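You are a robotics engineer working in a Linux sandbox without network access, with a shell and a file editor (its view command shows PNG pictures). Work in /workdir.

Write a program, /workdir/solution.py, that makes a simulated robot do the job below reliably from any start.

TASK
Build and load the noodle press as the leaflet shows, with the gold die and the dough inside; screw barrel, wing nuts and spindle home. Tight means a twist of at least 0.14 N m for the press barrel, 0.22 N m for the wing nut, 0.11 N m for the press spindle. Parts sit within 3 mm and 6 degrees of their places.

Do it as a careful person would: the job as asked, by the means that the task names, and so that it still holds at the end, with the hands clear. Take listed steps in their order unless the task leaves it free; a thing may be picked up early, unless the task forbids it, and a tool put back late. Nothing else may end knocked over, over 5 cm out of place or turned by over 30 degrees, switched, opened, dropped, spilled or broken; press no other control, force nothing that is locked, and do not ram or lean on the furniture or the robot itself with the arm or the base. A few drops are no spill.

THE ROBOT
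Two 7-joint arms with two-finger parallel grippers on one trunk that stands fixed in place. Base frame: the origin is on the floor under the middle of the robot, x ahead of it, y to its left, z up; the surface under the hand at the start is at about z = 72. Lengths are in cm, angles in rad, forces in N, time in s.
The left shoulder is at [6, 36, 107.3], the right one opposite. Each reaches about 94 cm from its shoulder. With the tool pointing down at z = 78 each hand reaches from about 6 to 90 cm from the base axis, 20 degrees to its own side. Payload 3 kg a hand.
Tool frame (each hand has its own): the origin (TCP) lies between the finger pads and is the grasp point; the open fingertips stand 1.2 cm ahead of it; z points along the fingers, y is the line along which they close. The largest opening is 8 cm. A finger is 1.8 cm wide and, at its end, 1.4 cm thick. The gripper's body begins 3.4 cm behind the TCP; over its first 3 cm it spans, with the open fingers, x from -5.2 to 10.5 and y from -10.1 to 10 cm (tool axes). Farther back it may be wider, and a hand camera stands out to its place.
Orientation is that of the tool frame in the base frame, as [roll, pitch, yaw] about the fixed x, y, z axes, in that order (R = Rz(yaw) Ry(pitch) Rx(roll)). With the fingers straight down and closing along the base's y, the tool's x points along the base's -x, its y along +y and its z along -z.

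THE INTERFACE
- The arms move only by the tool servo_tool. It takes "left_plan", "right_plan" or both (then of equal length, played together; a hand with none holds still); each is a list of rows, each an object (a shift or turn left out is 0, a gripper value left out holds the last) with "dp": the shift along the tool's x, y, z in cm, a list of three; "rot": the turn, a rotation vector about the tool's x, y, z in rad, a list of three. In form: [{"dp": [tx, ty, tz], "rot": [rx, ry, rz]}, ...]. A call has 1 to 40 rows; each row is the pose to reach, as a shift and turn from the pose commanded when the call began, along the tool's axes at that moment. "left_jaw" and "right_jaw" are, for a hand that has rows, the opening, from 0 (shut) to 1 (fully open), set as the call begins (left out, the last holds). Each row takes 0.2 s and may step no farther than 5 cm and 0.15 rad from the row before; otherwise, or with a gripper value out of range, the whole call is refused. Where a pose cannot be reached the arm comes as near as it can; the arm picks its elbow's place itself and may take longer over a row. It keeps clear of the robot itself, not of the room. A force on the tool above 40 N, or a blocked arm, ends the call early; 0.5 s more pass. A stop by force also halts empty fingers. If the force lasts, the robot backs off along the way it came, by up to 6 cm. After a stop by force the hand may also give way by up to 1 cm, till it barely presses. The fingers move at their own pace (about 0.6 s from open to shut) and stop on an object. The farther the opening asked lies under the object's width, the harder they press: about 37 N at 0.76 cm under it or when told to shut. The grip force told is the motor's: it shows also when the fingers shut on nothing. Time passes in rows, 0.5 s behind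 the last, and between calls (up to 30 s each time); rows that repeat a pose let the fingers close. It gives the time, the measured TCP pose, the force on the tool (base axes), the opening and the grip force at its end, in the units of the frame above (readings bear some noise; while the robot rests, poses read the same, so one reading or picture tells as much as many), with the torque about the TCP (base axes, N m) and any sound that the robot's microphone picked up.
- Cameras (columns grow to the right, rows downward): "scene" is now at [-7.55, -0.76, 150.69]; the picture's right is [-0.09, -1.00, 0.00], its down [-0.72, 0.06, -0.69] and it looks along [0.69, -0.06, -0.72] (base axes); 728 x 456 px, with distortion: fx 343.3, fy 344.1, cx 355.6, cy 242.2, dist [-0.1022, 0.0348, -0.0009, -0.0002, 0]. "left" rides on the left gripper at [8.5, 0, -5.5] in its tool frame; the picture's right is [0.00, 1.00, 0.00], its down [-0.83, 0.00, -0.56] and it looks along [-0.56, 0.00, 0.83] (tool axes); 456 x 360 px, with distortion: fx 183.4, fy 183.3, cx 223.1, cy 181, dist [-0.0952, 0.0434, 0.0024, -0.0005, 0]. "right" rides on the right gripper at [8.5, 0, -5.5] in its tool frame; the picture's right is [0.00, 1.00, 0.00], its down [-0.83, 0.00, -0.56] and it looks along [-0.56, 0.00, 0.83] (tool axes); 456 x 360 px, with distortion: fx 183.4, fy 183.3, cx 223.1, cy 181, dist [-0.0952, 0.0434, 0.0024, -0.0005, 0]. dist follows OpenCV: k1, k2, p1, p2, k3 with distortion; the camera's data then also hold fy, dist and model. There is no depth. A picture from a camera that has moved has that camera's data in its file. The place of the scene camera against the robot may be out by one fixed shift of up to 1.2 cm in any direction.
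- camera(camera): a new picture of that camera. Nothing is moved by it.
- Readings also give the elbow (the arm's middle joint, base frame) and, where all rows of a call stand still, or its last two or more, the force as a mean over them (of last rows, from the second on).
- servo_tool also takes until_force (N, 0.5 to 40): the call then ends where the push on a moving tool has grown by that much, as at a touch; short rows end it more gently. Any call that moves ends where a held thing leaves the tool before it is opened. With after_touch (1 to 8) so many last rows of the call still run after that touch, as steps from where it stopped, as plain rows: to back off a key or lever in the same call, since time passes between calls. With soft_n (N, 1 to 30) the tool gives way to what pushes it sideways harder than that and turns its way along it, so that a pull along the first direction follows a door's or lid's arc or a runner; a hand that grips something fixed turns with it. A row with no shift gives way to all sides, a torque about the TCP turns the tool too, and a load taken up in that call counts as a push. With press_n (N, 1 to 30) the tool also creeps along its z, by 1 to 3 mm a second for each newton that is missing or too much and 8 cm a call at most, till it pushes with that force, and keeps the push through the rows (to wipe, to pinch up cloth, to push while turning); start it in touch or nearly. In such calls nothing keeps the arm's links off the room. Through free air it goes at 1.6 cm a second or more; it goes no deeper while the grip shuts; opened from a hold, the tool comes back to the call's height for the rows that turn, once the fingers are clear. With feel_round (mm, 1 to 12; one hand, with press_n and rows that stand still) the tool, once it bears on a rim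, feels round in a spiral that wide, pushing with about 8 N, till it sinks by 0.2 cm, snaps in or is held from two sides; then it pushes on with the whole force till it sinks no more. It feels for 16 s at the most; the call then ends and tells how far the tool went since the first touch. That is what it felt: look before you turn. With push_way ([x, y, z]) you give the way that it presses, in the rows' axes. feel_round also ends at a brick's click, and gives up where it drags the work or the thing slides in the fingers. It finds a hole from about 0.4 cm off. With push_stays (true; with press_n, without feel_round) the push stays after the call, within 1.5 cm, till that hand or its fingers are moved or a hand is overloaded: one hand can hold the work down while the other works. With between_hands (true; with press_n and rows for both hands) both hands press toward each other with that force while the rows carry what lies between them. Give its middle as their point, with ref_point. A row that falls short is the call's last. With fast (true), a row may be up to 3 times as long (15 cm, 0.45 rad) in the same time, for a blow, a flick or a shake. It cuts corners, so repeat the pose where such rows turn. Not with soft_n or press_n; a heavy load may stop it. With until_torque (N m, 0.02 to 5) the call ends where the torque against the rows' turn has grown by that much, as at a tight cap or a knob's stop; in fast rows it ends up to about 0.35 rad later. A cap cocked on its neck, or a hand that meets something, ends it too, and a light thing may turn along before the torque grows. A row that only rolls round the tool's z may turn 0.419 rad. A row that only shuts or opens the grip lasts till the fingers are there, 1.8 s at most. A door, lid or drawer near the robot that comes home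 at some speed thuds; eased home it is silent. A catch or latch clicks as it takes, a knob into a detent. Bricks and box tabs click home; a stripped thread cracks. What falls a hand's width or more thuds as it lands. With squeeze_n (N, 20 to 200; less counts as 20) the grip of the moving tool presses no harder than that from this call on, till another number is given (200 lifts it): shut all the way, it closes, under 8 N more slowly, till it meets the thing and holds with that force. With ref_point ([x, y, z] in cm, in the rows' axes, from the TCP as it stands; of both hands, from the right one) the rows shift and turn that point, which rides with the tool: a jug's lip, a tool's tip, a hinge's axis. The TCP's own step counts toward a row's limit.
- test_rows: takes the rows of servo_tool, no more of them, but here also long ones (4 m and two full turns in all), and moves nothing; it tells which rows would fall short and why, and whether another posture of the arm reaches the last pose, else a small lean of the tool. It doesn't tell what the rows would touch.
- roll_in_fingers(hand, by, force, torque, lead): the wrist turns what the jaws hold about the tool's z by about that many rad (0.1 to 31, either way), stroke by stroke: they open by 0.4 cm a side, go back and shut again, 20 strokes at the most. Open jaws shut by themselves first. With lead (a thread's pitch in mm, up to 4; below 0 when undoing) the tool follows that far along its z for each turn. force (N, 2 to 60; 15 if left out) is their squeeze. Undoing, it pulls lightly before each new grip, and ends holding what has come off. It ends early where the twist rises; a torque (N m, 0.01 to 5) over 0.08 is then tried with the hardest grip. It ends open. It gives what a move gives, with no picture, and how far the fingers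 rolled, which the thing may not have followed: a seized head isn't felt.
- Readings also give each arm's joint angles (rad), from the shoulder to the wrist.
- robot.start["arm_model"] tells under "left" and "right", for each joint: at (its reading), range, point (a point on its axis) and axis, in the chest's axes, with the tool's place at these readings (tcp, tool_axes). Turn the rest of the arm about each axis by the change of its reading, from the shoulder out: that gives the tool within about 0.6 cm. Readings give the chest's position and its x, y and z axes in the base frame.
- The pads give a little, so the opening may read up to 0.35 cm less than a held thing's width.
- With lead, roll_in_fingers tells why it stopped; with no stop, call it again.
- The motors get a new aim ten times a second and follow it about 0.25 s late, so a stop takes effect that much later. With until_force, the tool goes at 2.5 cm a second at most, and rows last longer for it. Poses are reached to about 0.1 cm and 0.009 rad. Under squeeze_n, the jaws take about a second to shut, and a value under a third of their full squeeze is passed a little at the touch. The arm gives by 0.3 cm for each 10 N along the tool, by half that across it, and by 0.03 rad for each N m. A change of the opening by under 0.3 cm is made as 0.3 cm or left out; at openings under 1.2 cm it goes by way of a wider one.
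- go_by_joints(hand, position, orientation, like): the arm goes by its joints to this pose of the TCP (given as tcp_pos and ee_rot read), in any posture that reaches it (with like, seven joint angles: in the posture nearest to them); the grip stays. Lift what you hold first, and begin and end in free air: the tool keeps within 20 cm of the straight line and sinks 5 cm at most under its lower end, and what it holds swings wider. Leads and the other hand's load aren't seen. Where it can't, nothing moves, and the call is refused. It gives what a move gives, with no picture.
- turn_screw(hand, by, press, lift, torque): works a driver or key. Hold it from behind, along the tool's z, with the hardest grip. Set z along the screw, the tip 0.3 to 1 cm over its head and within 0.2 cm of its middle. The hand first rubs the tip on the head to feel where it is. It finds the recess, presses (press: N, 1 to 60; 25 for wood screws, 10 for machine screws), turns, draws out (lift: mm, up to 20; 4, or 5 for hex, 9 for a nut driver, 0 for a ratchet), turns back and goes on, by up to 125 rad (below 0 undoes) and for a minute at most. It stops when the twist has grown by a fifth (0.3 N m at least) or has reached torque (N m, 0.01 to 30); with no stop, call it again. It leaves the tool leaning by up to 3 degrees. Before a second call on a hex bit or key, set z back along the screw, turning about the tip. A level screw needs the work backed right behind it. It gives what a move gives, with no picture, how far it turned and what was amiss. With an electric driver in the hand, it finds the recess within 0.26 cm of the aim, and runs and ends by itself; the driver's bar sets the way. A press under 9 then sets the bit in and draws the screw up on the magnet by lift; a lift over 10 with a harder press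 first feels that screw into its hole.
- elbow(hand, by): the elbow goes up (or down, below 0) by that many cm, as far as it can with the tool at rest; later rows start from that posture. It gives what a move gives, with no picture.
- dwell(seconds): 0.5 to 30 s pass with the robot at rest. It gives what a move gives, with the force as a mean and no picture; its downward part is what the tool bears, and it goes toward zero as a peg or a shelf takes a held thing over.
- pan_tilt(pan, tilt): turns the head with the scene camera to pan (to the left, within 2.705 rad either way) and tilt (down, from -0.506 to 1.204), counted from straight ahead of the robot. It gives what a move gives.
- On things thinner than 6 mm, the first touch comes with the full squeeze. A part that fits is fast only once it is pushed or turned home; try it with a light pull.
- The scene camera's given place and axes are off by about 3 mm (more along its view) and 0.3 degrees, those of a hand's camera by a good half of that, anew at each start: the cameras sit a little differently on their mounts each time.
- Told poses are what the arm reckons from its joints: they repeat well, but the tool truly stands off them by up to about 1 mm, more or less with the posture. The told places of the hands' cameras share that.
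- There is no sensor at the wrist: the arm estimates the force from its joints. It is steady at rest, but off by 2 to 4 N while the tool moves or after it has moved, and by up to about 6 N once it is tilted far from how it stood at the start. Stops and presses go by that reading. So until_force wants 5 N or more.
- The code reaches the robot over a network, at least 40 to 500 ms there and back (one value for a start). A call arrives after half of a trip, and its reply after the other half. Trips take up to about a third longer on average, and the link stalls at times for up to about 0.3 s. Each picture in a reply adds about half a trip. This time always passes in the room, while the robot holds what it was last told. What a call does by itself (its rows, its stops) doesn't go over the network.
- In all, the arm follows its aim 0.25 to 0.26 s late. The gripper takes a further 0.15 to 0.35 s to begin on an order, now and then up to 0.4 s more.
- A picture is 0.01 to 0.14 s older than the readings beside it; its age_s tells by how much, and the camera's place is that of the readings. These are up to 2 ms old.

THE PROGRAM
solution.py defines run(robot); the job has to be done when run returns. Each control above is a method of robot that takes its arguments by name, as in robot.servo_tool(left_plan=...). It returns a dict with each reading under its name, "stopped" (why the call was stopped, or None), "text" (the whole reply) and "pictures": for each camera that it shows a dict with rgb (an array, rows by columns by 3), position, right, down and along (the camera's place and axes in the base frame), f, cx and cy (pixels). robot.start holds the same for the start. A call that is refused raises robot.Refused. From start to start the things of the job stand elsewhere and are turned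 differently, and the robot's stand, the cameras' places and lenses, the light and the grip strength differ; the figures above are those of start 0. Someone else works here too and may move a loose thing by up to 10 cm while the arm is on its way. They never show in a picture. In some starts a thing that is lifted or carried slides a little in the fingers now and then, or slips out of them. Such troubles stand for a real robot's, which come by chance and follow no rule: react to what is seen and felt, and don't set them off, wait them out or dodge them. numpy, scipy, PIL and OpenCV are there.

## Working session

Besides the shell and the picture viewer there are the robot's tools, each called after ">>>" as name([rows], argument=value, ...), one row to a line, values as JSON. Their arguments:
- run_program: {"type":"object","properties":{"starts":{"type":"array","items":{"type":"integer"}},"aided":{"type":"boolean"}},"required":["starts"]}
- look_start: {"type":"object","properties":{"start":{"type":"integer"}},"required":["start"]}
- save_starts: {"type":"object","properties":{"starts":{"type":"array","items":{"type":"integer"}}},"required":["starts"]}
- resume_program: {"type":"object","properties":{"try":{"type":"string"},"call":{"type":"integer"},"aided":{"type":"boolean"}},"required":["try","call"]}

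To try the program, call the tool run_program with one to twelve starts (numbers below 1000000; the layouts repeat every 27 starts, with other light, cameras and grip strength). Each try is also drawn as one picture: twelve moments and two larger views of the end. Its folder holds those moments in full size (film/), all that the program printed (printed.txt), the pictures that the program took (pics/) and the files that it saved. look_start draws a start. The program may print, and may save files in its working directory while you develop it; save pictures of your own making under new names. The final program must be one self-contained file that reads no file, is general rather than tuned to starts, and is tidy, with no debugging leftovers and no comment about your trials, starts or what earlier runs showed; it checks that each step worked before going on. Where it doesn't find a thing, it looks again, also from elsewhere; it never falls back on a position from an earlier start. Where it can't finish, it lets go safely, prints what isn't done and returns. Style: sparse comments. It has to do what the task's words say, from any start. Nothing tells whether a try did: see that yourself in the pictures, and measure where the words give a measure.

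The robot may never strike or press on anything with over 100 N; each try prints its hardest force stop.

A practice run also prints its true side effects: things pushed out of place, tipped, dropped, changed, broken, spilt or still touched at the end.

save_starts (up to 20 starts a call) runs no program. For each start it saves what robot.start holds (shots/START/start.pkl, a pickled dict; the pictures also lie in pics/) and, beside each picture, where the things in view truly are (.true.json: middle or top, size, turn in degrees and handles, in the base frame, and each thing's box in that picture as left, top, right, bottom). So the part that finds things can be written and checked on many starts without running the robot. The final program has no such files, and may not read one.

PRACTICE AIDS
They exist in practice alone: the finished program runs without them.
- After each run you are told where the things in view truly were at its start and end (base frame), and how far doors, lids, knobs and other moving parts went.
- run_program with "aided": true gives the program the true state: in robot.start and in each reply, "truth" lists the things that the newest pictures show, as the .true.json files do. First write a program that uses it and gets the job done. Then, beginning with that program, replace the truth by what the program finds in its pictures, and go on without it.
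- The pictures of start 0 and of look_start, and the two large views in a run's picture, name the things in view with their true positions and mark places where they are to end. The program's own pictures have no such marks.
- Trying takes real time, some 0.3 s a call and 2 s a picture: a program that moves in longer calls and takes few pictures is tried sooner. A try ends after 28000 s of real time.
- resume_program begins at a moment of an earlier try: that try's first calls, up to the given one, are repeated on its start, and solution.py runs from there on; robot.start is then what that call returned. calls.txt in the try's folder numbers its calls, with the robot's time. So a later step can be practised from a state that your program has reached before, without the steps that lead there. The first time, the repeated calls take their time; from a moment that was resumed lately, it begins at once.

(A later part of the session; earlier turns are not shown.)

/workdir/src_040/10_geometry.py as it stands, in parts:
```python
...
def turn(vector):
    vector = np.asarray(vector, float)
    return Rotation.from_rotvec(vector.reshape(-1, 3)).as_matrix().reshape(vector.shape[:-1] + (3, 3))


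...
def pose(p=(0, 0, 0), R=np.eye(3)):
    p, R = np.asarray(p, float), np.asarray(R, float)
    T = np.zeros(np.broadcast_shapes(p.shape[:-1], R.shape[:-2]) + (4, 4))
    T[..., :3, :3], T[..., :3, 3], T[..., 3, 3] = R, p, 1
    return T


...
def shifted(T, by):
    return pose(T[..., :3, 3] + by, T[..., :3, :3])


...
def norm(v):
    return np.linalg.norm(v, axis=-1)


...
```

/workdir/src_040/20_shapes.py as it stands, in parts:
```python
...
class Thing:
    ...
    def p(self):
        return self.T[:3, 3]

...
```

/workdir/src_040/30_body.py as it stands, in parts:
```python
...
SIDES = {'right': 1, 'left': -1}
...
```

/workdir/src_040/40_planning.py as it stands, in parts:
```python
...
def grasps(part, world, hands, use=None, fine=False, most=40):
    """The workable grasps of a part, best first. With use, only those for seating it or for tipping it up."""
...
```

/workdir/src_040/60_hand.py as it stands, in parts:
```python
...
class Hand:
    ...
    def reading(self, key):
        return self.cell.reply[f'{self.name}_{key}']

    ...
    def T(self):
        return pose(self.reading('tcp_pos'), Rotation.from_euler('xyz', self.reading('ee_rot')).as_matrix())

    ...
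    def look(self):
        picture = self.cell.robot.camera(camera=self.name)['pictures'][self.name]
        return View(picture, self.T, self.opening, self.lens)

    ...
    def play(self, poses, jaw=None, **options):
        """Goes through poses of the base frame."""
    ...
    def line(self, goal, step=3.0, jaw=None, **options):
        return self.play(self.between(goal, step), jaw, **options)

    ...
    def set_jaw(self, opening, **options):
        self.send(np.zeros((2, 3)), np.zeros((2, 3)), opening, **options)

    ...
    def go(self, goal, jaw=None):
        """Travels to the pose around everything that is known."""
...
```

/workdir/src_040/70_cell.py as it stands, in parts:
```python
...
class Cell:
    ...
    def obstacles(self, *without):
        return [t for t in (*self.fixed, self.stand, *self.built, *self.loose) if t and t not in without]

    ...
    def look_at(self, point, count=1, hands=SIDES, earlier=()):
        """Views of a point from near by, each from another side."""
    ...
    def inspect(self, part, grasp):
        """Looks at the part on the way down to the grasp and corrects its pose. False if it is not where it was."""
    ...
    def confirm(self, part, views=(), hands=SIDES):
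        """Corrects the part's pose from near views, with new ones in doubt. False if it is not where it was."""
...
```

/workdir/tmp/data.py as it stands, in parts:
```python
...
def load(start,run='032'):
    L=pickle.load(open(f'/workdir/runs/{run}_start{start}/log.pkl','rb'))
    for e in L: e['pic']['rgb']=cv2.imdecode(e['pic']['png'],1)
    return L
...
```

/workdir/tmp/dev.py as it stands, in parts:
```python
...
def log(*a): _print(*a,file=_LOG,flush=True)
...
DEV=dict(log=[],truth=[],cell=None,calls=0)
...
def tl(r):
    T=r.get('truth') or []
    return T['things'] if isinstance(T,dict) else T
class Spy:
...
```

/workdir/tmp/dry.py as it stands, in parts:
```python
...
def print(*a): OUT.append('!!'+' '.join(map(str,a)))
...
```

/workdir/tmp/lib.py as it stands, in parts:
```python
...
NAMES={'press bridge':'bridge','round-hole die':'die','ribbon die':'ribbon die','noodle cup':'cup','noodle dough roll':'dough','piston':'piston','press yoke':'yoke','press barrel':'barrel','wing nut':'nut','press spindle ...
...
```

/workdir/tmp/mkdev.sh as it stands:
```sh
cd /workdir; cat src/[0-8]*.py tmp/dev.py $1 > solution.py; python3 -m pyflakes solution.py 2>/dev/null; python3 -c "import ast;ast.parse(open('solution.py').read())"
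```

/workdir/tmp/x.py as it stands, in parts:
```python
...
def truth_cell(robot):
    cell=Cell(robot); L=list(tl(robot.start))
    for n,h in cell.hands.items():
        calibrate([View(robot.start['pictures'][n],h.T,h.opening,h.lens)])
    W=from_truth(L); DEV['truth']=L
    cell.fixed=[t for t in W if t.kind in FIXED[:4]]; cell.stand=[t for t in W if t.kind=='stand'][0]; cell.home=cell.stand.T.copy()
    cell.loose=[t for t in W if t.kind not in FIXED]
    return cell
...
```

```bash
cd /workdir && for f in runs/039_start*/log.txt runs/040_start*/log.txt; do grep -B6 -A6 "!! .*nut.*slipped\|!! .*nut as planned" $f | grep "move nut\|grip nut\|!!\|lost nut\|> stop\|closely" | cut -c1-210 | sed "s|^|${f:5:11} |"; done
```

```text
039_start16  660 #342 v56 move nut 19.45 [69.48  6.98 73.42] t90 right hold((0, 0, 0.75), 3.7, 'tip up') [60.2   8.87 74.76]
039_start16  670 #345 v56 grip nut 0.00 28.60 [-0.02  0.02  0.01]
039_start16 !! nut: the fingers did not close on the nut as planned
039_start16 !! nut: there is no way to take the nut
039_start16 !! nut: there is no way to take the nut
039_start19   81 #38 v12 move nut 21.56 [ 86.59 -11.29  73.42] t90 right hold((0, 0, 0.75), 3.7, 'tip up') [ 68.88 -32.53  74.2 ]
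039_start19   90 #41 v12 grip nut 3.70 21.60 [ 0.04 -0.02  0.04]
039_start19    > stop: stopped in row 3 (right hand): the held thing left the tool; the commanded pose is now the measured one
039_start19 !! preparation: the nut slipped in the fingers
039_start19   95 #45 v13 lost nut 0.48 [ 87.55 -11.72  73.65] t0 ERR [-0.55 -0.02  0.65] t153 y91 [np.float64(0.47625802778507376)]
039_start19  104 #51 v15 closely nut 0.41 [ 87.57 -11.71  73.77] t1 ERR [-0.53 -0.01  0.77] t153 y91
039_start19  707 #325 v83 move nut 17.30 [78.95 18.61 73.42] t90 left hold((0, 0, 0.75), 3.7, 'tip up') [63.79  1.22 74.76]
039_start19  716 #328 v83 grip nut 3.67 22.20 [ 0.06  0.05 -0.05]
039_start19    > stop: stopped in row 13 (left hand): the held thing left the tool; the commanded pose is now the measured one
039_start19 !! nut: the nut slipped in the fingers
039_start19  724 #333 v84 lost nut 0.72 [74.61  8.71 73.68] t79 ERR [-0.09  0.01  0.08] t77 y18 [np.float64(0.7241616975423387)]
039_start19  853 #390 v108 move nut 28.51 [74.68  8.86 73.77] t77 left hold((0, 0, 0.75), 3.7, 'tip up') [61.17  5.2  75.31]
039_start19  864 #393 v108 grip nut 0.98 22.30 [0.   0.05 0.09]
039_start19 !! nut: the fingers did not close on the nut as planned
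039_start19  875 #399 v110 move nut 18.32 [76.12  9.19 73.62] t83 left hold((0, 0, -0.25), 1.56, '') [62.26  6.94 74.11]
039_start19  885 #402 v110 grip nut 1.48 21.60 [ 0.01 -0.02  0.04]
039_start25  497 #268 v47 move nut 14.64 [61.84  5.74 73.42] t90 right hold((0, 0, 0.75), 3.7, 'tip up') [61.22  5.79 74.76]
039_start25  504 #271 v47 grip nut 3.58 40.90 [0.02 0.01 0.  ]
039_start25    > stop: stopped in row 3 (right hand): the held thing left the tool; the commanded pose is now the measured one
039_start25 !! nut: the nut slipped in the fingers
039_start25  510 #276 v48 lost nut 0.79 [60.84  4.86 73.42] t90 ERR [0.04 0.06 0.02] t90 y28 [np.float64(0.7868807397609138)]
039_start25  516 #280 v50 move nut 14.81 [60.81  4.85 73.42] t90 right hold((0, 0, 0.75), 3.7, 'tip up') [59.91  5.74 74.76]
039_start25  679 #347 v57 move nut 15.61 [ 73.22 -15.89  73.42] t90 right hold((0, 0, 0.75), 3.7, 'tip up') [66.41 -4.36 74.76]
039_start25  687 #350 v57 grip nut 3.58 40.90 [-0.02 -0.03  0.08]
039_start25    > stop: stopped in row 12 (right hand): the held thing left the tool; the commanded pose is now the measured one
039_start25 !! nut: the nut slipped in the fingers
039_start25  695 #355 v58 lost nut 0.00 [0]
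039_start25  701 #360 v60 closely nut 0.54 [ 80.31 -11.69  74.57] t89 ERR [ 5.21 -0.69 -0.23] t90 y-62
040_start19  482 #236 v48 move nut 3.17 [65.76  4.16 73.65] t0 left hold((0, 0, 0), 3.8, 'seat') False
040_start19  492 #240 v48 grip nut 3.74 22.30 [-0.01 -0.04  0.07]
040_start19 !! nut: the nut slipped in the fingers
040_start19  496 #244 v49 lost nut 0.67 [65.78  4.13 73.65] t0 ERR [-0.02  0.13  0.05] t0 y-148 [np.float64(0.6656518820705022)]
040_start19  501 #248 v51 move nut 3.29 [65.79  4.11 73.65] t0 left hold((0, 0, 0), 3.8, 'seat') False
040_start19  508 #251 v51 grip nut 3.74 22.00 [ 0.07 -0.02 -0.03]
040_start22  592 #304 v57 grip nut 1.09 26.10 [ 0.06 -0.01  0.16]
040_start22  606 #314 v59 move nut 16.52 [ 63.24 -17.11  73.42] t90 right hold((0, 0, 0.75), 3.7, 'tip up') [ 62.71 -17.34  74.75]
040_start22  612 #317 v59 grip nut 3.64 25.80 [0.02 0.   0.07]
040_start22    > stop: stopped in row 3 (right hand): the held thing left the tool; the commanded pose is now the measured one
040_start22 !! nut: the nut slipped in the fingers
040_start22  617 #322 v60 lost nut 0.78 [ 62.76 -13.61  73.42] t90 ERR [-0.04  0.09  0.02] t90 y-117 [np.float64(0.7780108743186295)]
040_start22  649 #341 v64 move nut 0.00 [ 62.84 -14.49  73.65] t0 right hold((0, 0, 0), 3.8, 'seat') False
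040_start22  656 #344 v64 grip nut 3.74 25.90 [ 0.04 -0.04 -0.05]
040_start22 !! nut: the nut slipped in the fingers
040_start22  660 #348 v65 lost nut 0.62 [ 62.94 -14.42  73.65] t0 ERR [ 0.04 -0.02  0.05] t0 y163 [np.float64(0.6183594847325854)]
040_start22  663 #352 v67 move nut 0.00 [ 62.83 -14.49  73.65] t0 right hold((0, 0, 0), 3.8, 'seat') False
040_start22  669 #355 v67 grip nut 3.74 25.30 [-0.06 -0.06  0.02]
040_start24  217 #88 v26 move nut 55.80 [86.12 -7.95 73.42] t90 right hold((0, 0, 0.75), 3.7, 'tip up') [ 61.   -25.53  74.2 ]
040_start24  227 #91 v26 grip nut 3.67 26.00 [ 0.01 -0.04  0.02]
040_start24    > stop: stopped in row 2 (right hand): the held thing left the tool; the commanded pose is now the measured one
040_start24 !! preparation: the nut slipped in the fingers
040_start24  232 #95 v27 lost nut 0.73 [86.94 -8.22 73.3 ] t123 ERR [-0.06 -0.02  0.  ] t123 y93 [np.float64(0.7268707509575584)]
040_start24 !! preparation: there is no way to take the nut
040_start25  681 #345 v56 move nut 26.00 [ 67.73 -14.72  73.42] t90 right hold((0, 0, 0.75), 3.7, 'tip up') [ 62.76 -15.13  74.76]
040_start25  689 #348 v56 grip nut 3.60 41.20 [0.   0.07 0.06]
040_start25    > stop: stopped in row 2 (right hand): the held thing left the tool; the commanded pose is now the measured one
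040_start25 !! nut: the nut slipped in the fingers
040_start25  694 #352 v57 lost nut 0.48 [ 67.85 -16.04  73.3 ] t123 ERR [-0.05 -0.04  0.  ] t123 y-17 [np.float64(0.483754527853105)]
040_start25 !! nut: there is no way to take the nut
040_start26  555 #283 v55 grip nut 1.65 21.00 [ 0.02 -0.02  0.05]
040_start26  574 #294 v57 move nut 25.21 [63.33 -3.7  73.42] t90 left hold((0, 0, 0.75), 3.7, 'tip up') [63.88 -3.49 74.75]
040_start26  582 #297 v57 grip nut 3.63 21.40 [-0.02 -0.02 -0.01]
040_start26    > stop: stopped in row 10 (left hand): the held thing left the tool; the commanded pose is now the measured one
040_start26 !! nut: the nut slipped in the fingers
040_start26  588 #302 v58 lost nut 0.81 [63.48 -1.6  73.3 ] t123 ERR [ 0.08 -0.1   0.  ] t123 y-171 [np.float64(0.8051674189620903)]
040_start26 !! nut: there is no way to take the nut
040_start5/  160 #73 v19 move nut 20.80 [66.71  0.15 73.42] t90 left hold((0, 0, 0.75), 3.7, 'tip up') [69.47 14.44 73.92]
040_start5/  168 #76 v19 grip nut 3.60 29.80 [-0.05  0.02  0.01]
040_start5/    > stop: stopped in row 14 (left hand): the held thing left the tool; the commanded pose is now the measured one
040_start5/ !! preparation: the nut slipped in the fingers
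040_start5/  176 #81 v20 lost nut 0.61 [65.18 18.27 73.53] t77 ERR [ 3.28  3.17 -0.07] t0 y1 [np.float64(0.6106053832167707)]
040_start8/  258 #101 v24 move nut 17.28 [ 74.85 -15.87  73.42] t90 right hold((0, 0, 0.75), 3.7, 'tip up') [ 73.48 -16.05  73.99]
040_start8/    > stop: stopped in row 2 (right hand): the force on the tool passed its limit at 40 N (the readings are from after the stop); the commanded pose is now the measured one
040_start8/  268 #104 v24 grip nut 0.99 26.70 [-0.02 -0.1   0.7 ]
040_start8/ !! preparation: the fingers did not close on the nut as planned
040_start8/  282 #110 v26 move nut 28.17 [ 75.56 -15.61  73.42] t90 right hold((0, 0, 0.75), 3.7, 'tip up') [ 74.67 -20.23  74.76]
040_start8/  294 #113 v26 grip nut 3.63 26.80 [0.04 0.02 0.01]
040_start8/    > stop: stopped in row 6 (right hand): the held thing left the tool; the commanded pose is now the measured one
040_start8/ !! preparation: the nut slipped in the fingers
040_start8/  301 #118 v27 lost nut 0.64 [ 75.05 -14.66  73.65] t0 ERR [-0.05  0.14  0.05] t0 y-32 [np.float64(0.6377218942453399)]
040_start8/  322 #130 v33 closely cup 1.00 [ 74.74 -20.38  74.4 ] t0 ERR [-0.06 -0.08  0.  ] t0
```

```bash
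cd /workdir && cat > tmp/t14.py <<'EOF'
import glob,pickle
for f in sorted(glob.glob('runs/040_start*/log.pkl')):
    seen=[]
    for i,e in enumerate(pickle.load(open(f,'rb'))):
        for t in e['truth']:
            if t['name']=='wing nut' and t['centre'][2]<75.5:
                k=(tuple(t['centre']),t['tilt'],t['yaw'],tuple(t['foot_top_z']))
                if k not in seen: seen.append(k); print(f[9:17],'v%d'%i,k)
EOF
python3 tmp/t14.py | awk '{print}' | head -90; python3 - <<'EOF'
import json,glob
for f in sorted(glob.glob('/workdir/shots/*/pics/*scene.true.json'))[:3]:
    d=json.load(open(f)); d=d['things'] if isinstance(d,dict) else d
    print([t for t in d if t['name']=='wing nut'])
EOF
```

```text
start13/ v0 ((64.3, -4.9, 73.4), 90, -70.0, (72.0, 74.8))
start13/ v0 ((75.6, -23.7, 73.4), 90, -139.0, (72.0, 74.8))
start13/ v14 ((64.3, -5.0, 73.4), 107, -67.0, (72.0, 74.8))
start13/ v14 ((75.6, -23.8, 73.4), 90, -139.0, (72.0, 74.8))
start13/ v16 ((64.6, -5.0, 73.4), 90, -71.0, (72.0, 74.8))
start13/ v52 ((63.9, -5.9, 73.6), 0, 75.0, (72.6, 74.7))
start13/ v58 ((73.5, -26.1, 73.4), 90, -138.0, (72.0, 74.8))
start13/ v60 ((72.0, -26.7, 73.6), 0, 177.0, (72.6, 74.7))
start16/ v0 ((69.3, 7.1, 73.4), 90, -88.0, (72.6, 74.3))
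start16/ v0 ((69.3, -23.4, 73.4), 90, 53.0, (72.6, 74.3))
start16/ v9 ((69.3, 6.8, 73.4), 90, -88.0, (72.0, 74.8))
start16/ v9 ((69.1, -23.6, 73.4), 90, 53.0, (72.0, 74.8))
start16/ v50 ((66.4, 6.2, 73.6), 0, 0.0, (72.6, 74.7))
start16/ v56 ((68.4, -25.5, 73.4), 90, 60.0, (72.0, 74.8))
start16/ v58 ((66.8, -27.0, 73.4), 90, 59.0, (72.0, 74.8))
start16/ v60 ((65.4, -28.7, 73.6), 0, 150.0, (72.6, 74.7))
start19/ v0 ((89.8, 12.4, 72.8), 90, -149.0, (72.0, 73.7))
start19/ v0 ((86.7, -11.6, 73.4), 90, 91.0, (72.6, 74.3))
start19/ v9 ((86.7, -11.9, 73.4), 90, 90.0, (72.0, 74.8))
start19/ v13 ((63.4, -32.1, 73.4), 90, 73.0, (72.0, 74.8))
start19/ v45 ((65.5, 8.3, 73.4), 90, 180.0, (72.0, 74.8))
start19/ v47 ((65.8, 4.1, 73.6), 0, -149.0, (72.6, 74.7))
start19/ v49 ((65.8, 4.0, 73.6), 0, -148.0, (72.6, 74.7))
start19/ v56 ((62.9, -32.4, 73.6), 0, 176.0, (72.6, 74.7))
start22/ v0 ((69.4, 8.0, 73.4), 90, 92.0, (72.6, 74.3))
start22/ v0 ((66.1, -8.2, 73.4), 90, 74.0, (72.6, 74.3))
start22/ v10 ((65.3, 7.9, 73.4), 90, -28.0, (72.0, 74.8))
start22/ v10 ((66.1, -7.9, 73.4), 90, 75.0, (72.0, 74.8))
start22/ v52 ((64.2, 8.0, 73.6), 0, 57.0, (72.6, 74.7))
start22/ v58 ((63.3, -17.2, 73.4), 90, 61.0, (72.0, 74.8))
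start22/ v60 ((62.8, -13.7, 73.4), 90, -117.0, (72.0, 74.8))
start22/ v63 ((62.8, -14.4, 73.6), 0, 163.0, (72.6, 74.7))
start22/ v65 ((62.9, -14.4, 73.6), 0, 163.0, (72.6, 74.7))
start23/ v0 ((69.1, 1.3, 73.4), 90, -95.0, (72.6, 74.3))
start23/ v0 ((58.9, -20.3, 73.4), 90, -179.0, (72.6, 74.3))
start23/ v10 ((69.1, 1.0, 73.4), 90, -95.0, (72.0, 74.8))
start23/ v10 ((59.2, -20.3, 73.4), 90, -179.0, (72.0, 74.8))
start23/ v45 ((66.8, 1.3, 73.6), 0, 77.0, (72.6, 74.7))
start23/ v51 ((64.2, -4.4, 73.4), 90, -163.0, (72.0, 74.8))
start23/ v53 ((64.1, -4.8, 73.6), 0, 131.0, (72.6, 74.7))
start24/ v0 ((86.1, -7.9, 73.4), 90, 78.0, (72.0, 74.8))
start24/ v0 ((62.5, -16.3, 73.4), 90, -152.0, (72.0, 74.8))
start24/ v13 ((86.2, -7.9, 73.4), 90, 78.0, (72.0, 74.8))
start24/ v17 ((62.6, -16.3, 73.4), 90, -152.0, (72.0, 74.8))
start24/ v27 ((87.0, -8.2, 73.3), 123, 93.0, (72.1, 74.6))
start24/ v64 ((85.2, -0.5, 73.3), 123, 60.0, (72.1, 74.6))
start25/ v0 ((63.5, 6.3, 73.4), 90, 11.0, (72.6, 74.3))
start25/ v0 ((72.9, -15.8, 73.4), 90, -24.0, (72.6, 74.3))
start25/ v10 ((63.8, 6.4, 73.4), 90, 11.0, (72.0, 74.8))
start25/ v10 ((67.8, -14.7, 73.4), 90, 0.0, (72.0, 74.8))
start25/ v28 ((63.8, 6.3, 73.4), 90, 11.0, (72.0, 74.8))
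start25/ v49 ((63.0, 5.6, 73.4), 90, -64.0, (72.0, 74.8))
start25/ v51 ((63.0, 5.8, 73.6), 0, 17.0, (72.6, 74.7))
start25/ v57 ((67.9, -16.0, 73.3), 123, -17.0, (72.1, 74.6))
start26/ v0 ((67.9, 0.4, 73.4), 90, 162.0, (72.6, 74.3))
start26/ v0 ((59.2, 3.7, 73.4), 90, 164.0, (72.6, 74.3))
start26/ v9 ((68.2, 0.4, 73.4), 90, 162.0, (72.0, 74.8))
start26/ v9 ((59.4, 3.6, 73.4), 90, 164.0, (72.0, 74.8))
start26/ v56 ((63.3, -3.7, 73.4), 90, 172.0, (72.0, 74.8))
start26/ v58 ((63.4, -1.5, 73.3), 123, -171.0, (72.1, 74.6))
start3/l v0 ((62.3, -4.4, 73.4), 90, 21.0, (72.6, 74.3))
start3/l v0 ((68.0, -11.3, 73.4), 90, 108.0, (72.6, 74.3))
start3/l v10 ((62.6, -4.3, 73.4), 90, 21.0, (72.0, 74.8))
start3/l v10 ((68.0, -11.0, 73.4), 90, 108.0, (72.0, 74.8))
start3/l v32 ((67.9, -12.5, 73.4), 90, 56.0, (72.0, 74.8))
start3/l v54 ((63.0, 1.4, 73.4), 90, -36.0, (72.0, 74.8))
start3/l v56 ((63.9, 1.2, 73.6), 0, -2.0, (72.6, 74.7))
start3/l v64 ((69.6, -18.5, 73.4), 90, 34.0, (72.0, 74.8))
start3/l v66 ((69.5, -19.2, 73.6), 0, 137.0, (72.6, 74.7))
start5/l v0 ((66.6, -0.2, 73.4), 90, 65.0, (72.6, 74.3))
start5/l v0 ((76.1, 14.7, 73.4), 90, 86.0, (72.6, 74.3))
start5/l v9 ((66.7, 0.1, 73.4), 90, 65.0, (72.0, 74.8))
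start5/l v9 ((76.1, 15.0, 73.4), 90, 86.0, (72.0, 74.8))
start5/l v20 ((61.9, 15.1, 73.6), 0, 1.0, (72.6, 74.7))
start5/l v61 ((63.1, 9.3, 73.4), 90, 133.0, (72.0, 74.8))
start5/l v63 ((63.0, 9.6, 73.6), 0, 16.0, (72.6, 74.7))
start7/l v0 ((89.7, -9.3, 72.8), 90, -167.0, (72.0, 73.7))
start7/l v0 ((56.5, 8.1, 72.8), 90, 170.0, (72.0, 73.7))
start7/l v30 ((62.7, -10.8, 73.4), 90, -120.0, (72.0, 74.8))
start8/l v0 ((69.6, 1.1, 73.4), 90, -90.0, (72.6, 74.3))
start8/l v0 ((74.6, -15.8, 73.4), 90, -3.0, (72.6, 74.3))
start8/l v9 ((69.6, 1.4, 73.4), 90, -90.0, (72.0, 74.8))
start8/l v9 ((74.9, -15.8, 73.4), 90, -3.0, (72.0, 74.8))
start8/l v23 ((64.5, 9.5, 73.4), 90, -76.0, (72.0, 74.8))
start8/l v25 ((75.6, -15.7, 73.4), 90, 12.0, (72.0, 74.8))
start8/l v27 ((75.1, -14.8, 73.6), 0, -32.0, (72.6, 74.7))
start8/l v77 ((62.7, 10.6, 73.6), 0, 162.0, (72.6, 74.7))
start8/l v81 ((75.1, -14.7, 73.6), 0, -32.0, (72.6, 74.7))
start8/l v84 ((73.4, -18.2, 73.6), 0, -30.0, (72.6, 74.7))
[{'name': 'wing nut', 'centre': [64.9, 14.4, 73.4], 'size': [3.8, 1.7, 2.1], 'yaw': -23.0, 'tilt': 90, 'foot_top_z': [72.6, 74.3], 'box': [282, 247, 292, 257]}, {'name': 'wing nut', 'centre': [56.5, 16.1, 72.8], 'size': [3.8, 1.7, 2.1], 'yaw': 147.0, 'tilt': 90, 'foot_top_z': [72.0, 73.7], 'box': [273, 269, 284, 280]}]
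[{'name': 'wing nut', 'centre': [88.9, 6.3, 72.8], 'size': [3.8, 1.7, 2.1], 'yaw': -2.0, 'tilt': 90, 'foot_top_z': [71.4, 74.2], 'box': [308, 198, 315, 205]}, {'name': 'wing nut', 'centre': [68.1, -7.5, 73.4], 'size': [3.8, 1.7, 2.1], 'yaw': -172.0, 'tilt': 90, 'foot_top_z': [72.6, 74.3], 'box': [358, 243, 369, 255]}]
[{'name': 'wing nut', 'centre': [64.4, 5.7, 73.4], 'size': [3.8, 1.7, 2.1], 'yaw': 82.0, 'tilt': 90, 'foot_top_z': [72.6, 74.3], 'box': [282, 269, 297, 278]}, {'name': 'wing nut', 'centre': [59.1, -36.3, 72.7], 'size': [3.8, 1.7, 2.1], 'yaw': -34.0, 'tilt': 123, 'foot_top_z': [71.5, 74.0], 'box': [438, 266, 448, 279]}]
```

```bash
cd /workdir && cat > tmp/x_d.py <<'EOF'
def nut_truth(h,near):
    h.look(); L=[t for t in tl(DEV['last']) if NAMES.get(t['name'])=='nut']
    return min(L,key=lambda t:norm(np.array(t['centre'])-near)) if L else None
def nut_test(cell):
    for h in cell.hands.values(): h.parked=False
    nuts=[t for t in cell.loose if t.kind=='nut']
    for n in nuts: cell.confirm(n,cell.look_at(n.p,2))
    depths=[0,0.12,0.24]*5
    for depth in depths:
        nuts=[t for t in cell.loose if t.kind=='nut' and abs(t.up[2])<0.2]
        opts=sorted([(g.cost,i,g) for i,n in enumerate(nuts) for g in grasps(n,cell.obstacles(n),SIDES,'tip up')[:1]],key=lambda o:o[:2])
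        if not opts: log('no more'); return
        part=nuts[opts[0][1]]
        if not cell.inspect(part,opts[0][2]): continue
        if abs(part.up[2])>0.2: continue
        gs=grasps(part,cell.obstacles(part),[opts[0][2].hand],'tip up')
        if not gs: continue
        g=gs[0]; h=cell.hands[g.hand]; goal=shifted(g.T,-depth*Z)
        h.go(shifted(g.T,5*Z),g.opening); f0=h.reading('contact_force')[2]
        h.line(shifted(goal,0.8*Z),0.5); h.play(shifted(goal,np.outer([0.6,0.4,0.25,0.12,0,0],Z)))
        f1=h.reading('contact_force')[2]; dz=h.p[2]-g.T[2,3]
        h.set_jaw(0,squeeze_n=200); o1=h.opening; f2=h.reading('contact_force')[2]; T0=h.T
        s=h.line(shifted(T0,3*Z),1.5); o2=h.opening
        s2=None
        if not s and o2>3:
            up=h.T; w=turn(up[:3,1]*0.8*np.sign(np.cross(up[:3,2],-Z)@up[:3,1]))
            s2=h.line(pose(up[:3,3],w@up[:3,:3])) or h.line(up)
        o3=h.opening
        if o3>3: h.line(shifted(T0,0.15*Z),0.6)
        h.set_jaw(5.2); h.line(shifted(T0,6*Z),2.5)
        t=nut_truth(h,part.p)
        log('EXP depth %.2f dz %.2f F %.1f %.1f %.1f open %.2f %.2f %.2f'%(depth,dz,f0,f1,f2,o1,o2,o3),bool(s),bool(s2),t and (t['centre'],t['tilt']),h.reading('grasp_force'))
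        cell.confirm(part,[h.look()],[h.name])
def run(robot):
    try: nut_test(truth_cell(Spy(robot)))
    except Exception: print(traceback.format_exc()[-1500:])
EOF
cat tmp/truthcell.py tmp/x_d.py > tmp/x.py; bash tmp/mkdev.sh tmp/x.py
```

```text
(no output)
```

>>> run_program(starts=[3,5,13,16,25,26], aided=true)

```text
start 3: the program ran to its end; ended at 16 s after 9 calls; force stops 0; side effects: none; picture: runs/048_start3/film.png
truly, at the start (base frame, cm): press bridge middle [82.0, 18.5, 74.6], turned -90.0 degrees; round-hole die middle [64.6, 16.5, 73.1], turned -89.0 degrees; noodle cup middle [68.5, -26.1, 74.4], turned -170.0 degrees; noodle dough roll middle [85.4, -38.6, 73.6], turned 91.0 degrees; piston middle [61.0, -35.9, 73.9], turned 118.0 degrees; press yoke middle [67.1, 14.5, 73.7], turned 35.0 degrees; press barrel middle [56.3, -27.2, 75.3], turned -116.0 degrees; wing nut middle [62.3, -4.4, 73.4], turned 21.0 degrees; wing nut middle [68.0, -11.3, 73.4], turned 108.0 degrees; press spindle middle [61.4, -12.0, 74.5], turned -150.0 degrees; ribbon die middle [64.0, 22.0, 73.1], turned -90.0 degrees
truly, at the end (base frame, cm): press bridge middle [82.0, 18.5, 74.6], turned -90.0 degrees; noodle cup middle [68.5, -26.1, 74.4], turned -170.0 degrees; noodle dough roll middle [85.4, -38.6, 73.6], turned 91.0 degrees; piston middle [61.0, -35.9, 73.9], turned 118.0 degrees; press yoke middle [67.1, 14.5, 73.7], turned 35.0 degrees; press barrel middle [56.3, -27.2, 75.3], turned -116.0 degrees; wing nut middle [62.3, -4.4, 73.4], turned 21.0 degrees; wing nut middle [68.0, -11.3, 73.4], turned 108.0 degrees; press spindle middle [61.4, -12.0, 74.5], turned -150.0 degrees; noodle press kit board middle [73.0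, -3.0, 73.7], turned -90.0 degrees; press stand middle [77.5, -3.0, 81.7], turned -90.0 degrees; pasta roller crank middle [26.9, -79.9, 88.2], turned to -0.0 degrees (shut 0.0, open 360.0); noodle press leaflet middle [108.5, -6.0, 85.3], turned -93.0 degrees
truly, parts that move: pasta roller crank turns from 0 (shut) to 360 (open) degrees: -0 at the start, -0 to -0 on the way, -0 at the end

start 5: the program ran to its end; ended at 19 s after 10 calls; force stops 0; side effects: none; picture: runs/048_start5/film.png
truly, at the start (base frame, cm): press bridge middle [82.0, 13.5, 74.6], turned -90.0 degrees; round-hole die middle [87.3, 13.6, 73.1], turned 145.0 degrees; noodle cup middle [88.7, -12.7, 74.3], turned 14.0 degrees; noodle dough roll middle [60.7, -10.9, 74.2], turned 42.0 degrees; piston middle [69.0, -23.5, 74.1], turned 93.0 degrees; press yoke middle [63.2, 10.2, 73.7], turned -19.0 degrees; press barrel middle [59.7, -1.4, 75.5], turned -128.0 degrees; wing nut middle [66.6, -0.2, 73.4], turned 65.0 degrees; wing nut middle [76.1, 14.7, 73.4], turned 86.0 degrees; press spindle middle [84.8, -45.1, 73.9], turned -65.0 degrees; ribbon die middle [64.0, 17.0, 73.1], turned -90.0 degrees; noodle press kit board middle [73.0, -8.0, 73.7], turned -90.0 degrees; press stand middle [77.5, -8.0, 81.7], turned -90.0 degrees
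truly, at the end (base frame, cm): press bridge middle [82.0, 13.5, 74.6], turned -90.0 degrees; round-hole die middle [87.3, 13.6, 73.1], turned 145.0 degrees; noodle cup middle [88.7, -12.7, 74.3], turned 14.0 degrees; noodle dough roll middle [60.7, -10.9, 74.2], turned 42.0 degrees; piston middle [69.0, -23.5, 74.1], turned 93.0 degrees; press yoke middle [63.2, 10.2, 73.7], turned -19.0 degrees; press barrel middle [59.7, -1.4, 75.5], turned -128.0 degrees; wing nut middle [66.6, -0.2, 73.4], turned 65.0 degrees; wing nut middle [76.1, 14.7, 73.4], turned 86.0 degrees; press spindle middle [84.8, -45.1, 73.9], turned -65.0 degrees; ribbon die middle [64.0, 17.0, 73.1], turned -90.0 degrees; press stand middle [77.5, -8.0, 81.7], turned -90.0 degrees; noodle press kit board middle [73.0, -8.0, 73.7], turned -90.0 degrees; noodle press leaflet middle [108.2, -9.7, 85.3], turned -94.0 degrees; pasta roller crank middle [26.9, -84.9, 88.2], turned to -0.0 degrees (shut 0.0, open 360.0)
truly, parts that move: pasta roller crank turns from 0 (shut) to 360 (open) degrees: -0 at the start, -0 to -0 on the way, -0 at the end

start 13: the program ran to its end; ended at 98 s after 62 calls; force stops 0; side effects: none; picture: runs/048_start13/film.png
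truly, at the start (base frame, cm): press bridge middle [80.0, 17.0, 74.1], turned 2.0 degrees; round-hole die middle [89.2, 15.0, 72.8], turned 145.0 degrees; noodle cup middle [73.3, -33.8, 74.4], turned 146.0 degrees; noodle dough roll middle [80.7, -34.1, 74.2], turned -120.0 degrees; piston middle [66.3, -15.1, 74.1], turned 157.0 degrees; press yoke middle [65.9, 17.6, 73.9], turned 94.0 degrees; press barrel middle [63.0, -39.5, 74.9], turned 0.0 degrees; wing nut middle [64.3, -4.9, 73.4], turned -70.0 degrees; wing nut middle [75.6, -23.7, 73.4], turned -139.0 degrees; press spindle middle [61.7, -26.8, 74.5], turned -110.0 degrees; ribbon die middle [64.0, 22.0, 73.1], turned -90.0 degrees; noodle press kit board middle [73.0, -3.0, 73.7], turned -90.0 degrees; press stand middle [77.5, -3.0, 81.7], turned -90.0 degrees
truly, at the end (base frame, cm): press bridge middle [80.0, 17.0, 74.1], turned 2.0 degrees; round-hole die middle [89.2, 15.0, 72.8], turned 145.0 degrees; noodle cup middle [73.3, -33.8, 74.4], turned 146.0 degrees; noodle dough roll middle [80.7, -34.1, 74.2], turned -120.0 degrees; piston middle [66.3, -15.1, 74.1], turned 157.0 degrees; press yoke middle [65.9, 17.6, 73.9], turned 94.0 degrees; press barrel middle [63.0, -39.5, 74.9], turned 0.0 degrees; wing nut middle [63.3, -4.8, 73.3], turned -58.0 degrees; wing nut middle [75.6, -23.7, 73.4], turned -141.0 degrees; press spindle middle [61.7, -26.8, 74.5], turned -110.0 degrees; noodle press kit board middle [73.0, -3.0, 73.7], turned -90.0 degrees; press stand middle [77.5, -3.0, 81.7], turned -90.0 degrees; noodle press leaflet middle [100.7, -14.9, 85.3], turned -92.0 degrees
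truly, parts that move: pasta roller crank turns from 0 (shut) to 360 (open) degrees: -0 at the start, -0 to -0 on the way, -0 at the end

start 16: the program ran to its end; ended at 123 s after 68 calls; force stops 0; side effects: none; picture: runs/048_start16/film.png
truly, at the start (base frame, cm): press bridge middle [82.0, 13.5, 74.6], turned -90.0 degrees; round-hole die middle [64.0, 9.0, 73.1], turned -90.0 degrees; noodle cup middle [64.8, -37.9, 74.4], turned -3.0 degrees; noodle dough roll middle [67.9, -16.2, 74.2], turned 104.0 degrees; piston middle [74.8, -32.7, 74.1], turned -163.0 degrees; press yoke middle [73.0, 13.5, 74.4], turned -90.0 degrees; press barrel middle [80.1, -39.4, 75.5], turned -177.0 degrees; wing nut middle [69.3, 7.1, 73.4], turned -88.0 degrees; wing nut middle [69.3, -23.4, 73.4], turned 53.0 degrees; press spindle middle [88.8, -43.4, 73.9], turned 33.0 degrees; ribbon die middle [64.0, 17.0, 73.1], turned -90.0 degrees; press stand middle [77.5, -8.0, 81.7], turned -90.0 degrees; noodle press kit board middle [73.0, -8.0, 73.7], turned -90.0 degrees
truly, at the end (base frame, cm): press bridge middle [82.0, 13.5, 74.6], turned -90.0 degrees; round-hole die middle [64.2, 0.4, 73.1], turned -94.0 degrees; noodle cup middle [64.8, -37.9, 74.4], turned -3.0 degrees; noodle dough roll middle [67.9, -16.2, 74.2], turned 104.0 degrees; piston middle [74.8, -32.7, 74.1], turned -163.0 degrees; press yoke middle [73.1, 13.5, 74.4], turned -89.0 degrees; wing nut middle [71.1, 4.8, 73.9], turned 153.0 degrees; wing nut middle [68.6, -21.1, 73.6], turned -104.0 degrees; ribbon die middle [64.0, 17.0, 73.1], turned -90.0 degrees; press stand middle [77.5, -8.0, 81.7], turned -90.0 degrees; noodle press kit board middle [73.0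, -8.0, 73.7], turned -90.0 degrees; noodle press leaflet middle [105.9, -5.2, 85.3], turned -82.0 degrees
truly, parts that move: pasta roller crank turns from 0 (shut) to 360 (open) degrees: -0 at the start, -0 to -0 on the way, -0 at the end

start 25: the program ran to its end; ended at 373 s after 252 calls; force stops 0; side effects: none; picture: runs/048_start25/film.png
truly, at the start (base frame, cm): press bridge middle [82.0, 18.5, 74.6], turned -90.0 degrees; round-hole die middle [65.4, 16.2, 73.1], turned -104.0 degrees; noodle cup middle [61.6, -28.2, 74.4], turned -173.0 degrees; noodle dough roll middle [71.8, -38.6, 73.4], turned 175.0 degrees; piston middle [87.7, -36.2, 73.8], turned 138.0 degrees; press yoke middle [63.2, 19.2, 73.7], turned 179.0 degrees; press barrel middle [72.1, -27.6, 75.5], turned 40.0 degrees; wing nut middle [63.5, 6.3, 73.4], turned 11.0 degrees; wing nut middle [72.9, -15.8, 73.4], turned -24.0 degrees; press spindle middle [81.7, -16.4, 74.5], turned -6.0 degrees; ribbon die middle [64.1, 22.5, 73.1], turned -89.0 degrees; press stand middle [77.5, -3.0, 81.7], turned -90.0 degrees; noodle press kit board middle [73.0, -3.0, 73.7], turned -90.0 degrees
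truly, at the end (base frame, cm): press bridge middle [82.0, 18.5, 74.6], turned -90.0 degrees; round-hole die middle [65.4, 16.2, 73.1], turned -104.0 degrees; noodle cup middle [61.6, -28.2, 74.4], turned -173.0 degrees; noodle dough roll middle [71.8, -38.6, 73.4], turned 175.0 degrees; piston middle [87.7, -36.2, 73.8], turned 138.0 degrees; press yoke middle [63.2, 19.3, 73.7], turned 179.0 degrees; press barrel middle [72.1, -27.6, 75.5], turned 40.0 degrees; wing nut middle [65.2, 8.7, 73.4], turned 5.0 degrees; wing nut middle [72.0, -15.6, 73.4], turned -16.0 degrees; press spindle middle [81.7, -16.4, 74.5], turned -6.0 degrees; noodle press kit board middle [73.0, -3.0, 73.7], turned -90.0 degrees; press stand middle [78.2, -2.6, 81.7], turned -87.0 degrees; ribbon die middle [64.1, 22.6, 73.1], turned -90.0 degrees; noodle press leaflet middle [106.5, 9.0, 85.3], turned -107.0 degrees

start 26: the program ran to its end; ended at 222 s after 148 calls; force stops 0; side effects: none; picture: runs/048_start26/film.png
truly, at the start (base frame, cm): press bridge middle [82.0, 13.5, 74.6], turned -90.0 degrees; round-hole die middle [66.0, 7.6, 73.1], turned 103.0 degrees; noodle cup middle [58.3, -39.6, 74.4], turned -134.0 degrees; noodle dough roll middle [87.6, -10.9, 74.2], turned 20.0 degrees; piston middle [57.3, -2.0, 73.9], turned -42.0 degrees; press yoke middle [73.0, 13.5, 74.4], turned -90.0 degrees; press barrel middle [86.7, -39.4, 75.4], turned -7.0 degrees; wing nut middle [67.9, 0.4, 73.4], turned 162.0 degrees; wing nut middle [59.2, 3.7, 73.4], turned 164.0 degrees; press spindle middle [76.2, -47.9, 73.9], turned 147.0 degrees; ribbon die middle [64.0, 17.0, 73.1], turned -90.0 degrees; press stand middle [77.5, -8.0, 81.7], turned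 -90.0 degrees; noodle press kit board middle [73.0, -8.0, 73.7], turned -90.0 degrees
truly, at the end (base frame, cm): round-hole die middle [66.0, 7.6, 73.1], turned 103.0 degrees; noodle cup middle [58.3, -39.6, 74.4], turned -134.0 degrees; noodle dough roll middle [87.6, -10.9, 74.2], turned 20.0 degrees; piston middle [57.3, -2.0, 73.9], turned -42.0 degrees; press yoke middle [73.0, 13.5, 74.4], turned -90.0 degrees; press barrel middle [86.7, -39.4, 75.4], turned -7.0 degrees; wing nut middle [68.2, 0.4, 73.4], turned 162.0 degrees; wing nut middle [59.9, 3.3, 73.6], turned -14.0 degrees; press spindle middle [76.2, -47.9, 73.9], turned 147.0 degrees; ribbon die middle [64.0, 17.0, 73.1], turned -90.0 degrees; noodle press kit board middle [73.0, -8.0, 73.7], turned -90.0 degrees; press stand middle [77.5, -8.0, 81.7], turned -90.0 degrees; pasta roller crank middle [26.9, -84.9, 88.2], turned to -0.0 degrees (shut 0.0, open 360.0)
truly, parts that move: pasta roller crank turns from 0 (shut) to 360 (open) degrees: -0 at the start, -0 to -0 on the way, -0 at the end
```

```bash
cd /workdir; for s in 3 5 13 16 25 26; do echo == $s; grep "EXP\|no more\|!!\|stop" runs/048_start$s/log.txt | cut -c1-170; done
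```

```text
== 3
no more
== 5
no more
== 13
   > stop: stopped in row 1 (left hand): the held thing left the tool; the commanded pose is now the measured one
EXP depth 0.00 dz -0.04 F 1.1 0.9 0.9 open 3.56 3.66 0.00 False True ([63.3, -4.8, 73.3], 123) 0.0
EXP depth 0.12 dz -0.08 F -0.9 1.8 0.6 open 3.60 3.60 3.56 False False ([75.6, -23.8, 73.4], 90) 0.1
EXP depth 0.24 dz -0.11 F 0.1 3.4 3.7 open 3.60 3.56 3.56 False False ([75.6, -23.7, 73.4], 90) 0.1
no more
== 16
   > stop: stopped in row 6 (right hand): the held thing left the tool; the commanded pose is now the measured one
EXP depth 0.00 dz 0.05 F -4.3 -1.7 0.4 open 3.61 3.61 0.00 False True ([68.6, -21.0, 73.6], 0) 0.1
EXP depth 0.12 dz 0.03 F 1.2 4.2 5.7 open 3.57 3.57 3.57 False False ([69.3, 7.0, 73.4], 90) 0.0
EXP depth 0.24 dz 0.03 F 1.8 4.7 4.4 open 3.57 3.57 3.57 False False ([71.1, 4.8, 73.9], 32) 0.1
no more
== 25
EXP depth 0.00 dz 0.05 F 0.6 1.3 1.4 open 3.72 3.72 3.72 False False ([63.7, 6.3, 73.4], 90) 0.0
EXP depth 0.12 dz -0.06 F 1.0 2.0 3.5 open 3.58 3.58 3.58 False False ([63.7, 6.4, 73.4], 90) 0.0
EXP depth 0.24 dz -0.09 F 1.8 6.9 5.7 open 3.55 3.55 3.55 False False ([63.6, 6.4, 73.4], 90) 0.0
EXP depth 0.00 dz 0.06 F 1.0 1.2 1.4 open 3.58 3.58 3.58 False False ([63.6, 6.4, 73.4], 90) 0.0
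   > stop: stopped in row 5 (right hand): the held thing left the tool; the commanded pose is now the measured one
EXP depth 0.12 dz -0.08 F 0.2 3.4 4.3 open 3.58 3.58 3.58 False False ([65.2, 8.7, 73.4], 90) 0.0
EXP depth 0.24 dz -0.07 F 0.8 3.6 4.4 open 3.58 3.58 3.58 False False ([73.2, -15.9, 73.4], 90) 0.1
EXP depth 0.00 dz -0.01 F 0.1 1.4 2.2 open 3.55 3.55 3.55 False False ([73.1, -15.8, 73.4], 90) 0.0
EXP depth 0.12 dz -0.07 F 0.8 0.9 1.1 open 3.58 3.58 3.58 False False ([73.1, -15.7, 73.4], 90) 0.0
EXP depth 0.24 dz -0.09 F 0.5 6.0 5.5 open 3.55 3.55 3.55 False False ([73.1, -15.7, 73.4], 90) 0.1
EXP depth 0.00 dz -0.01 F 0.3 1.6 1.7 open 3.58 3.58 3.58 False False ([73.0, -15.7, 73.4], 90) 0.0
EXP depth 0.12 dz -0.07 F 1.3 2.1 3.6 open 3.55 3.55 3.55 False False ([72.9, -15.7, 73.4], 90) 0.1
EXP depth 0.24 dz -0.07 F 1.0 4.3 4.4 open 3.58 3.58 3.58 False False ([73.0, -15.6, 73.4], 90) 0.1
EXP depth 0.00 dz 0.01 F 1.0 1.5 3.5 open 3.58 3.58 3.58 False False ([72.9, -15.6, 73.4], 90) 0.0
EXP depth 0.12 dz -0.08 F 1.5 3.5 4.8 open 3.58 3.58 3.58 False False ([73.0, -15.6, 73.4], 90) 0.1
   > stop: stopped in row 2 (right hand): the held thing left the tool; the commanded pose is now the measured one
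EXP depth 0.24 dz -0.08 F 0.3 5.9 6.2 open 3.58 0.00 0.00 True False ([72.0, -15.6, 73.4], 90) 0.0
== 26
EXP depth 0.00 dz 0.04 F 1.3 1.8 1.4 open 3.74 3.74 3.74 False False ([58.7, 3.8, 73.4], 90) 0.0
   > stop: stopped in row 2 (left hand): the held thing left the tool; the commanded pose is now the measured one
EXP depth 0.12 dz -0.11 F 0.2 1.6 4.3 open 1.54 1.52 1.52 False False ([60.5, 3.0, 73.4], 90) 0.1
EXP depth 0.24 dz -0.10 F 1.2 6.2 5.6 open 3.67 3.67 3.67 False False ([60.5, 2.9, 73.4], 90) 0.2
EXP depth 0.00 dz -0.03 F 1.3 1.5 1.5 open 3.61 3.61 3.61 False False ([60.5, 3.0, 73.4], 90) 0.1
EXP depth 0.12 dz -0.07 F 1.7 1.5 1.7 open 3.63 3.63 3.63 False False ([60.5, 3.0, 73.4], 90) 0.1
EXP depth 0.24 dz -0.10 F 1.9 5.0 5.6 open 3.61 3.61 3.61 False False ([60.6, 3.0, 73.4], 90) 0.1
EXP depth 0.00 dz 0.03 F 0.9 1.7 1.7 open 3.63 3.63 3.63 False False ([60.7, 3.0, 73.4], 90) 0.2
EXP depth 0.12 dz -0.10 F 1.2 2.4 5.4 open 3.65 3.65 3.63 False False ([60.7, 3.1, 73.4], 90) 0.1
   > stop: stopped in row 2 (left hand): the held thing left the tool; the commanded pose is now the measured one
EXP depth 0.24 dz -0.11 F 1.5 5.1 3.3 open 3.63 0.00 0.00 True False ([59.9, 3.3, 73.6], 0) 0.1
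no more
```

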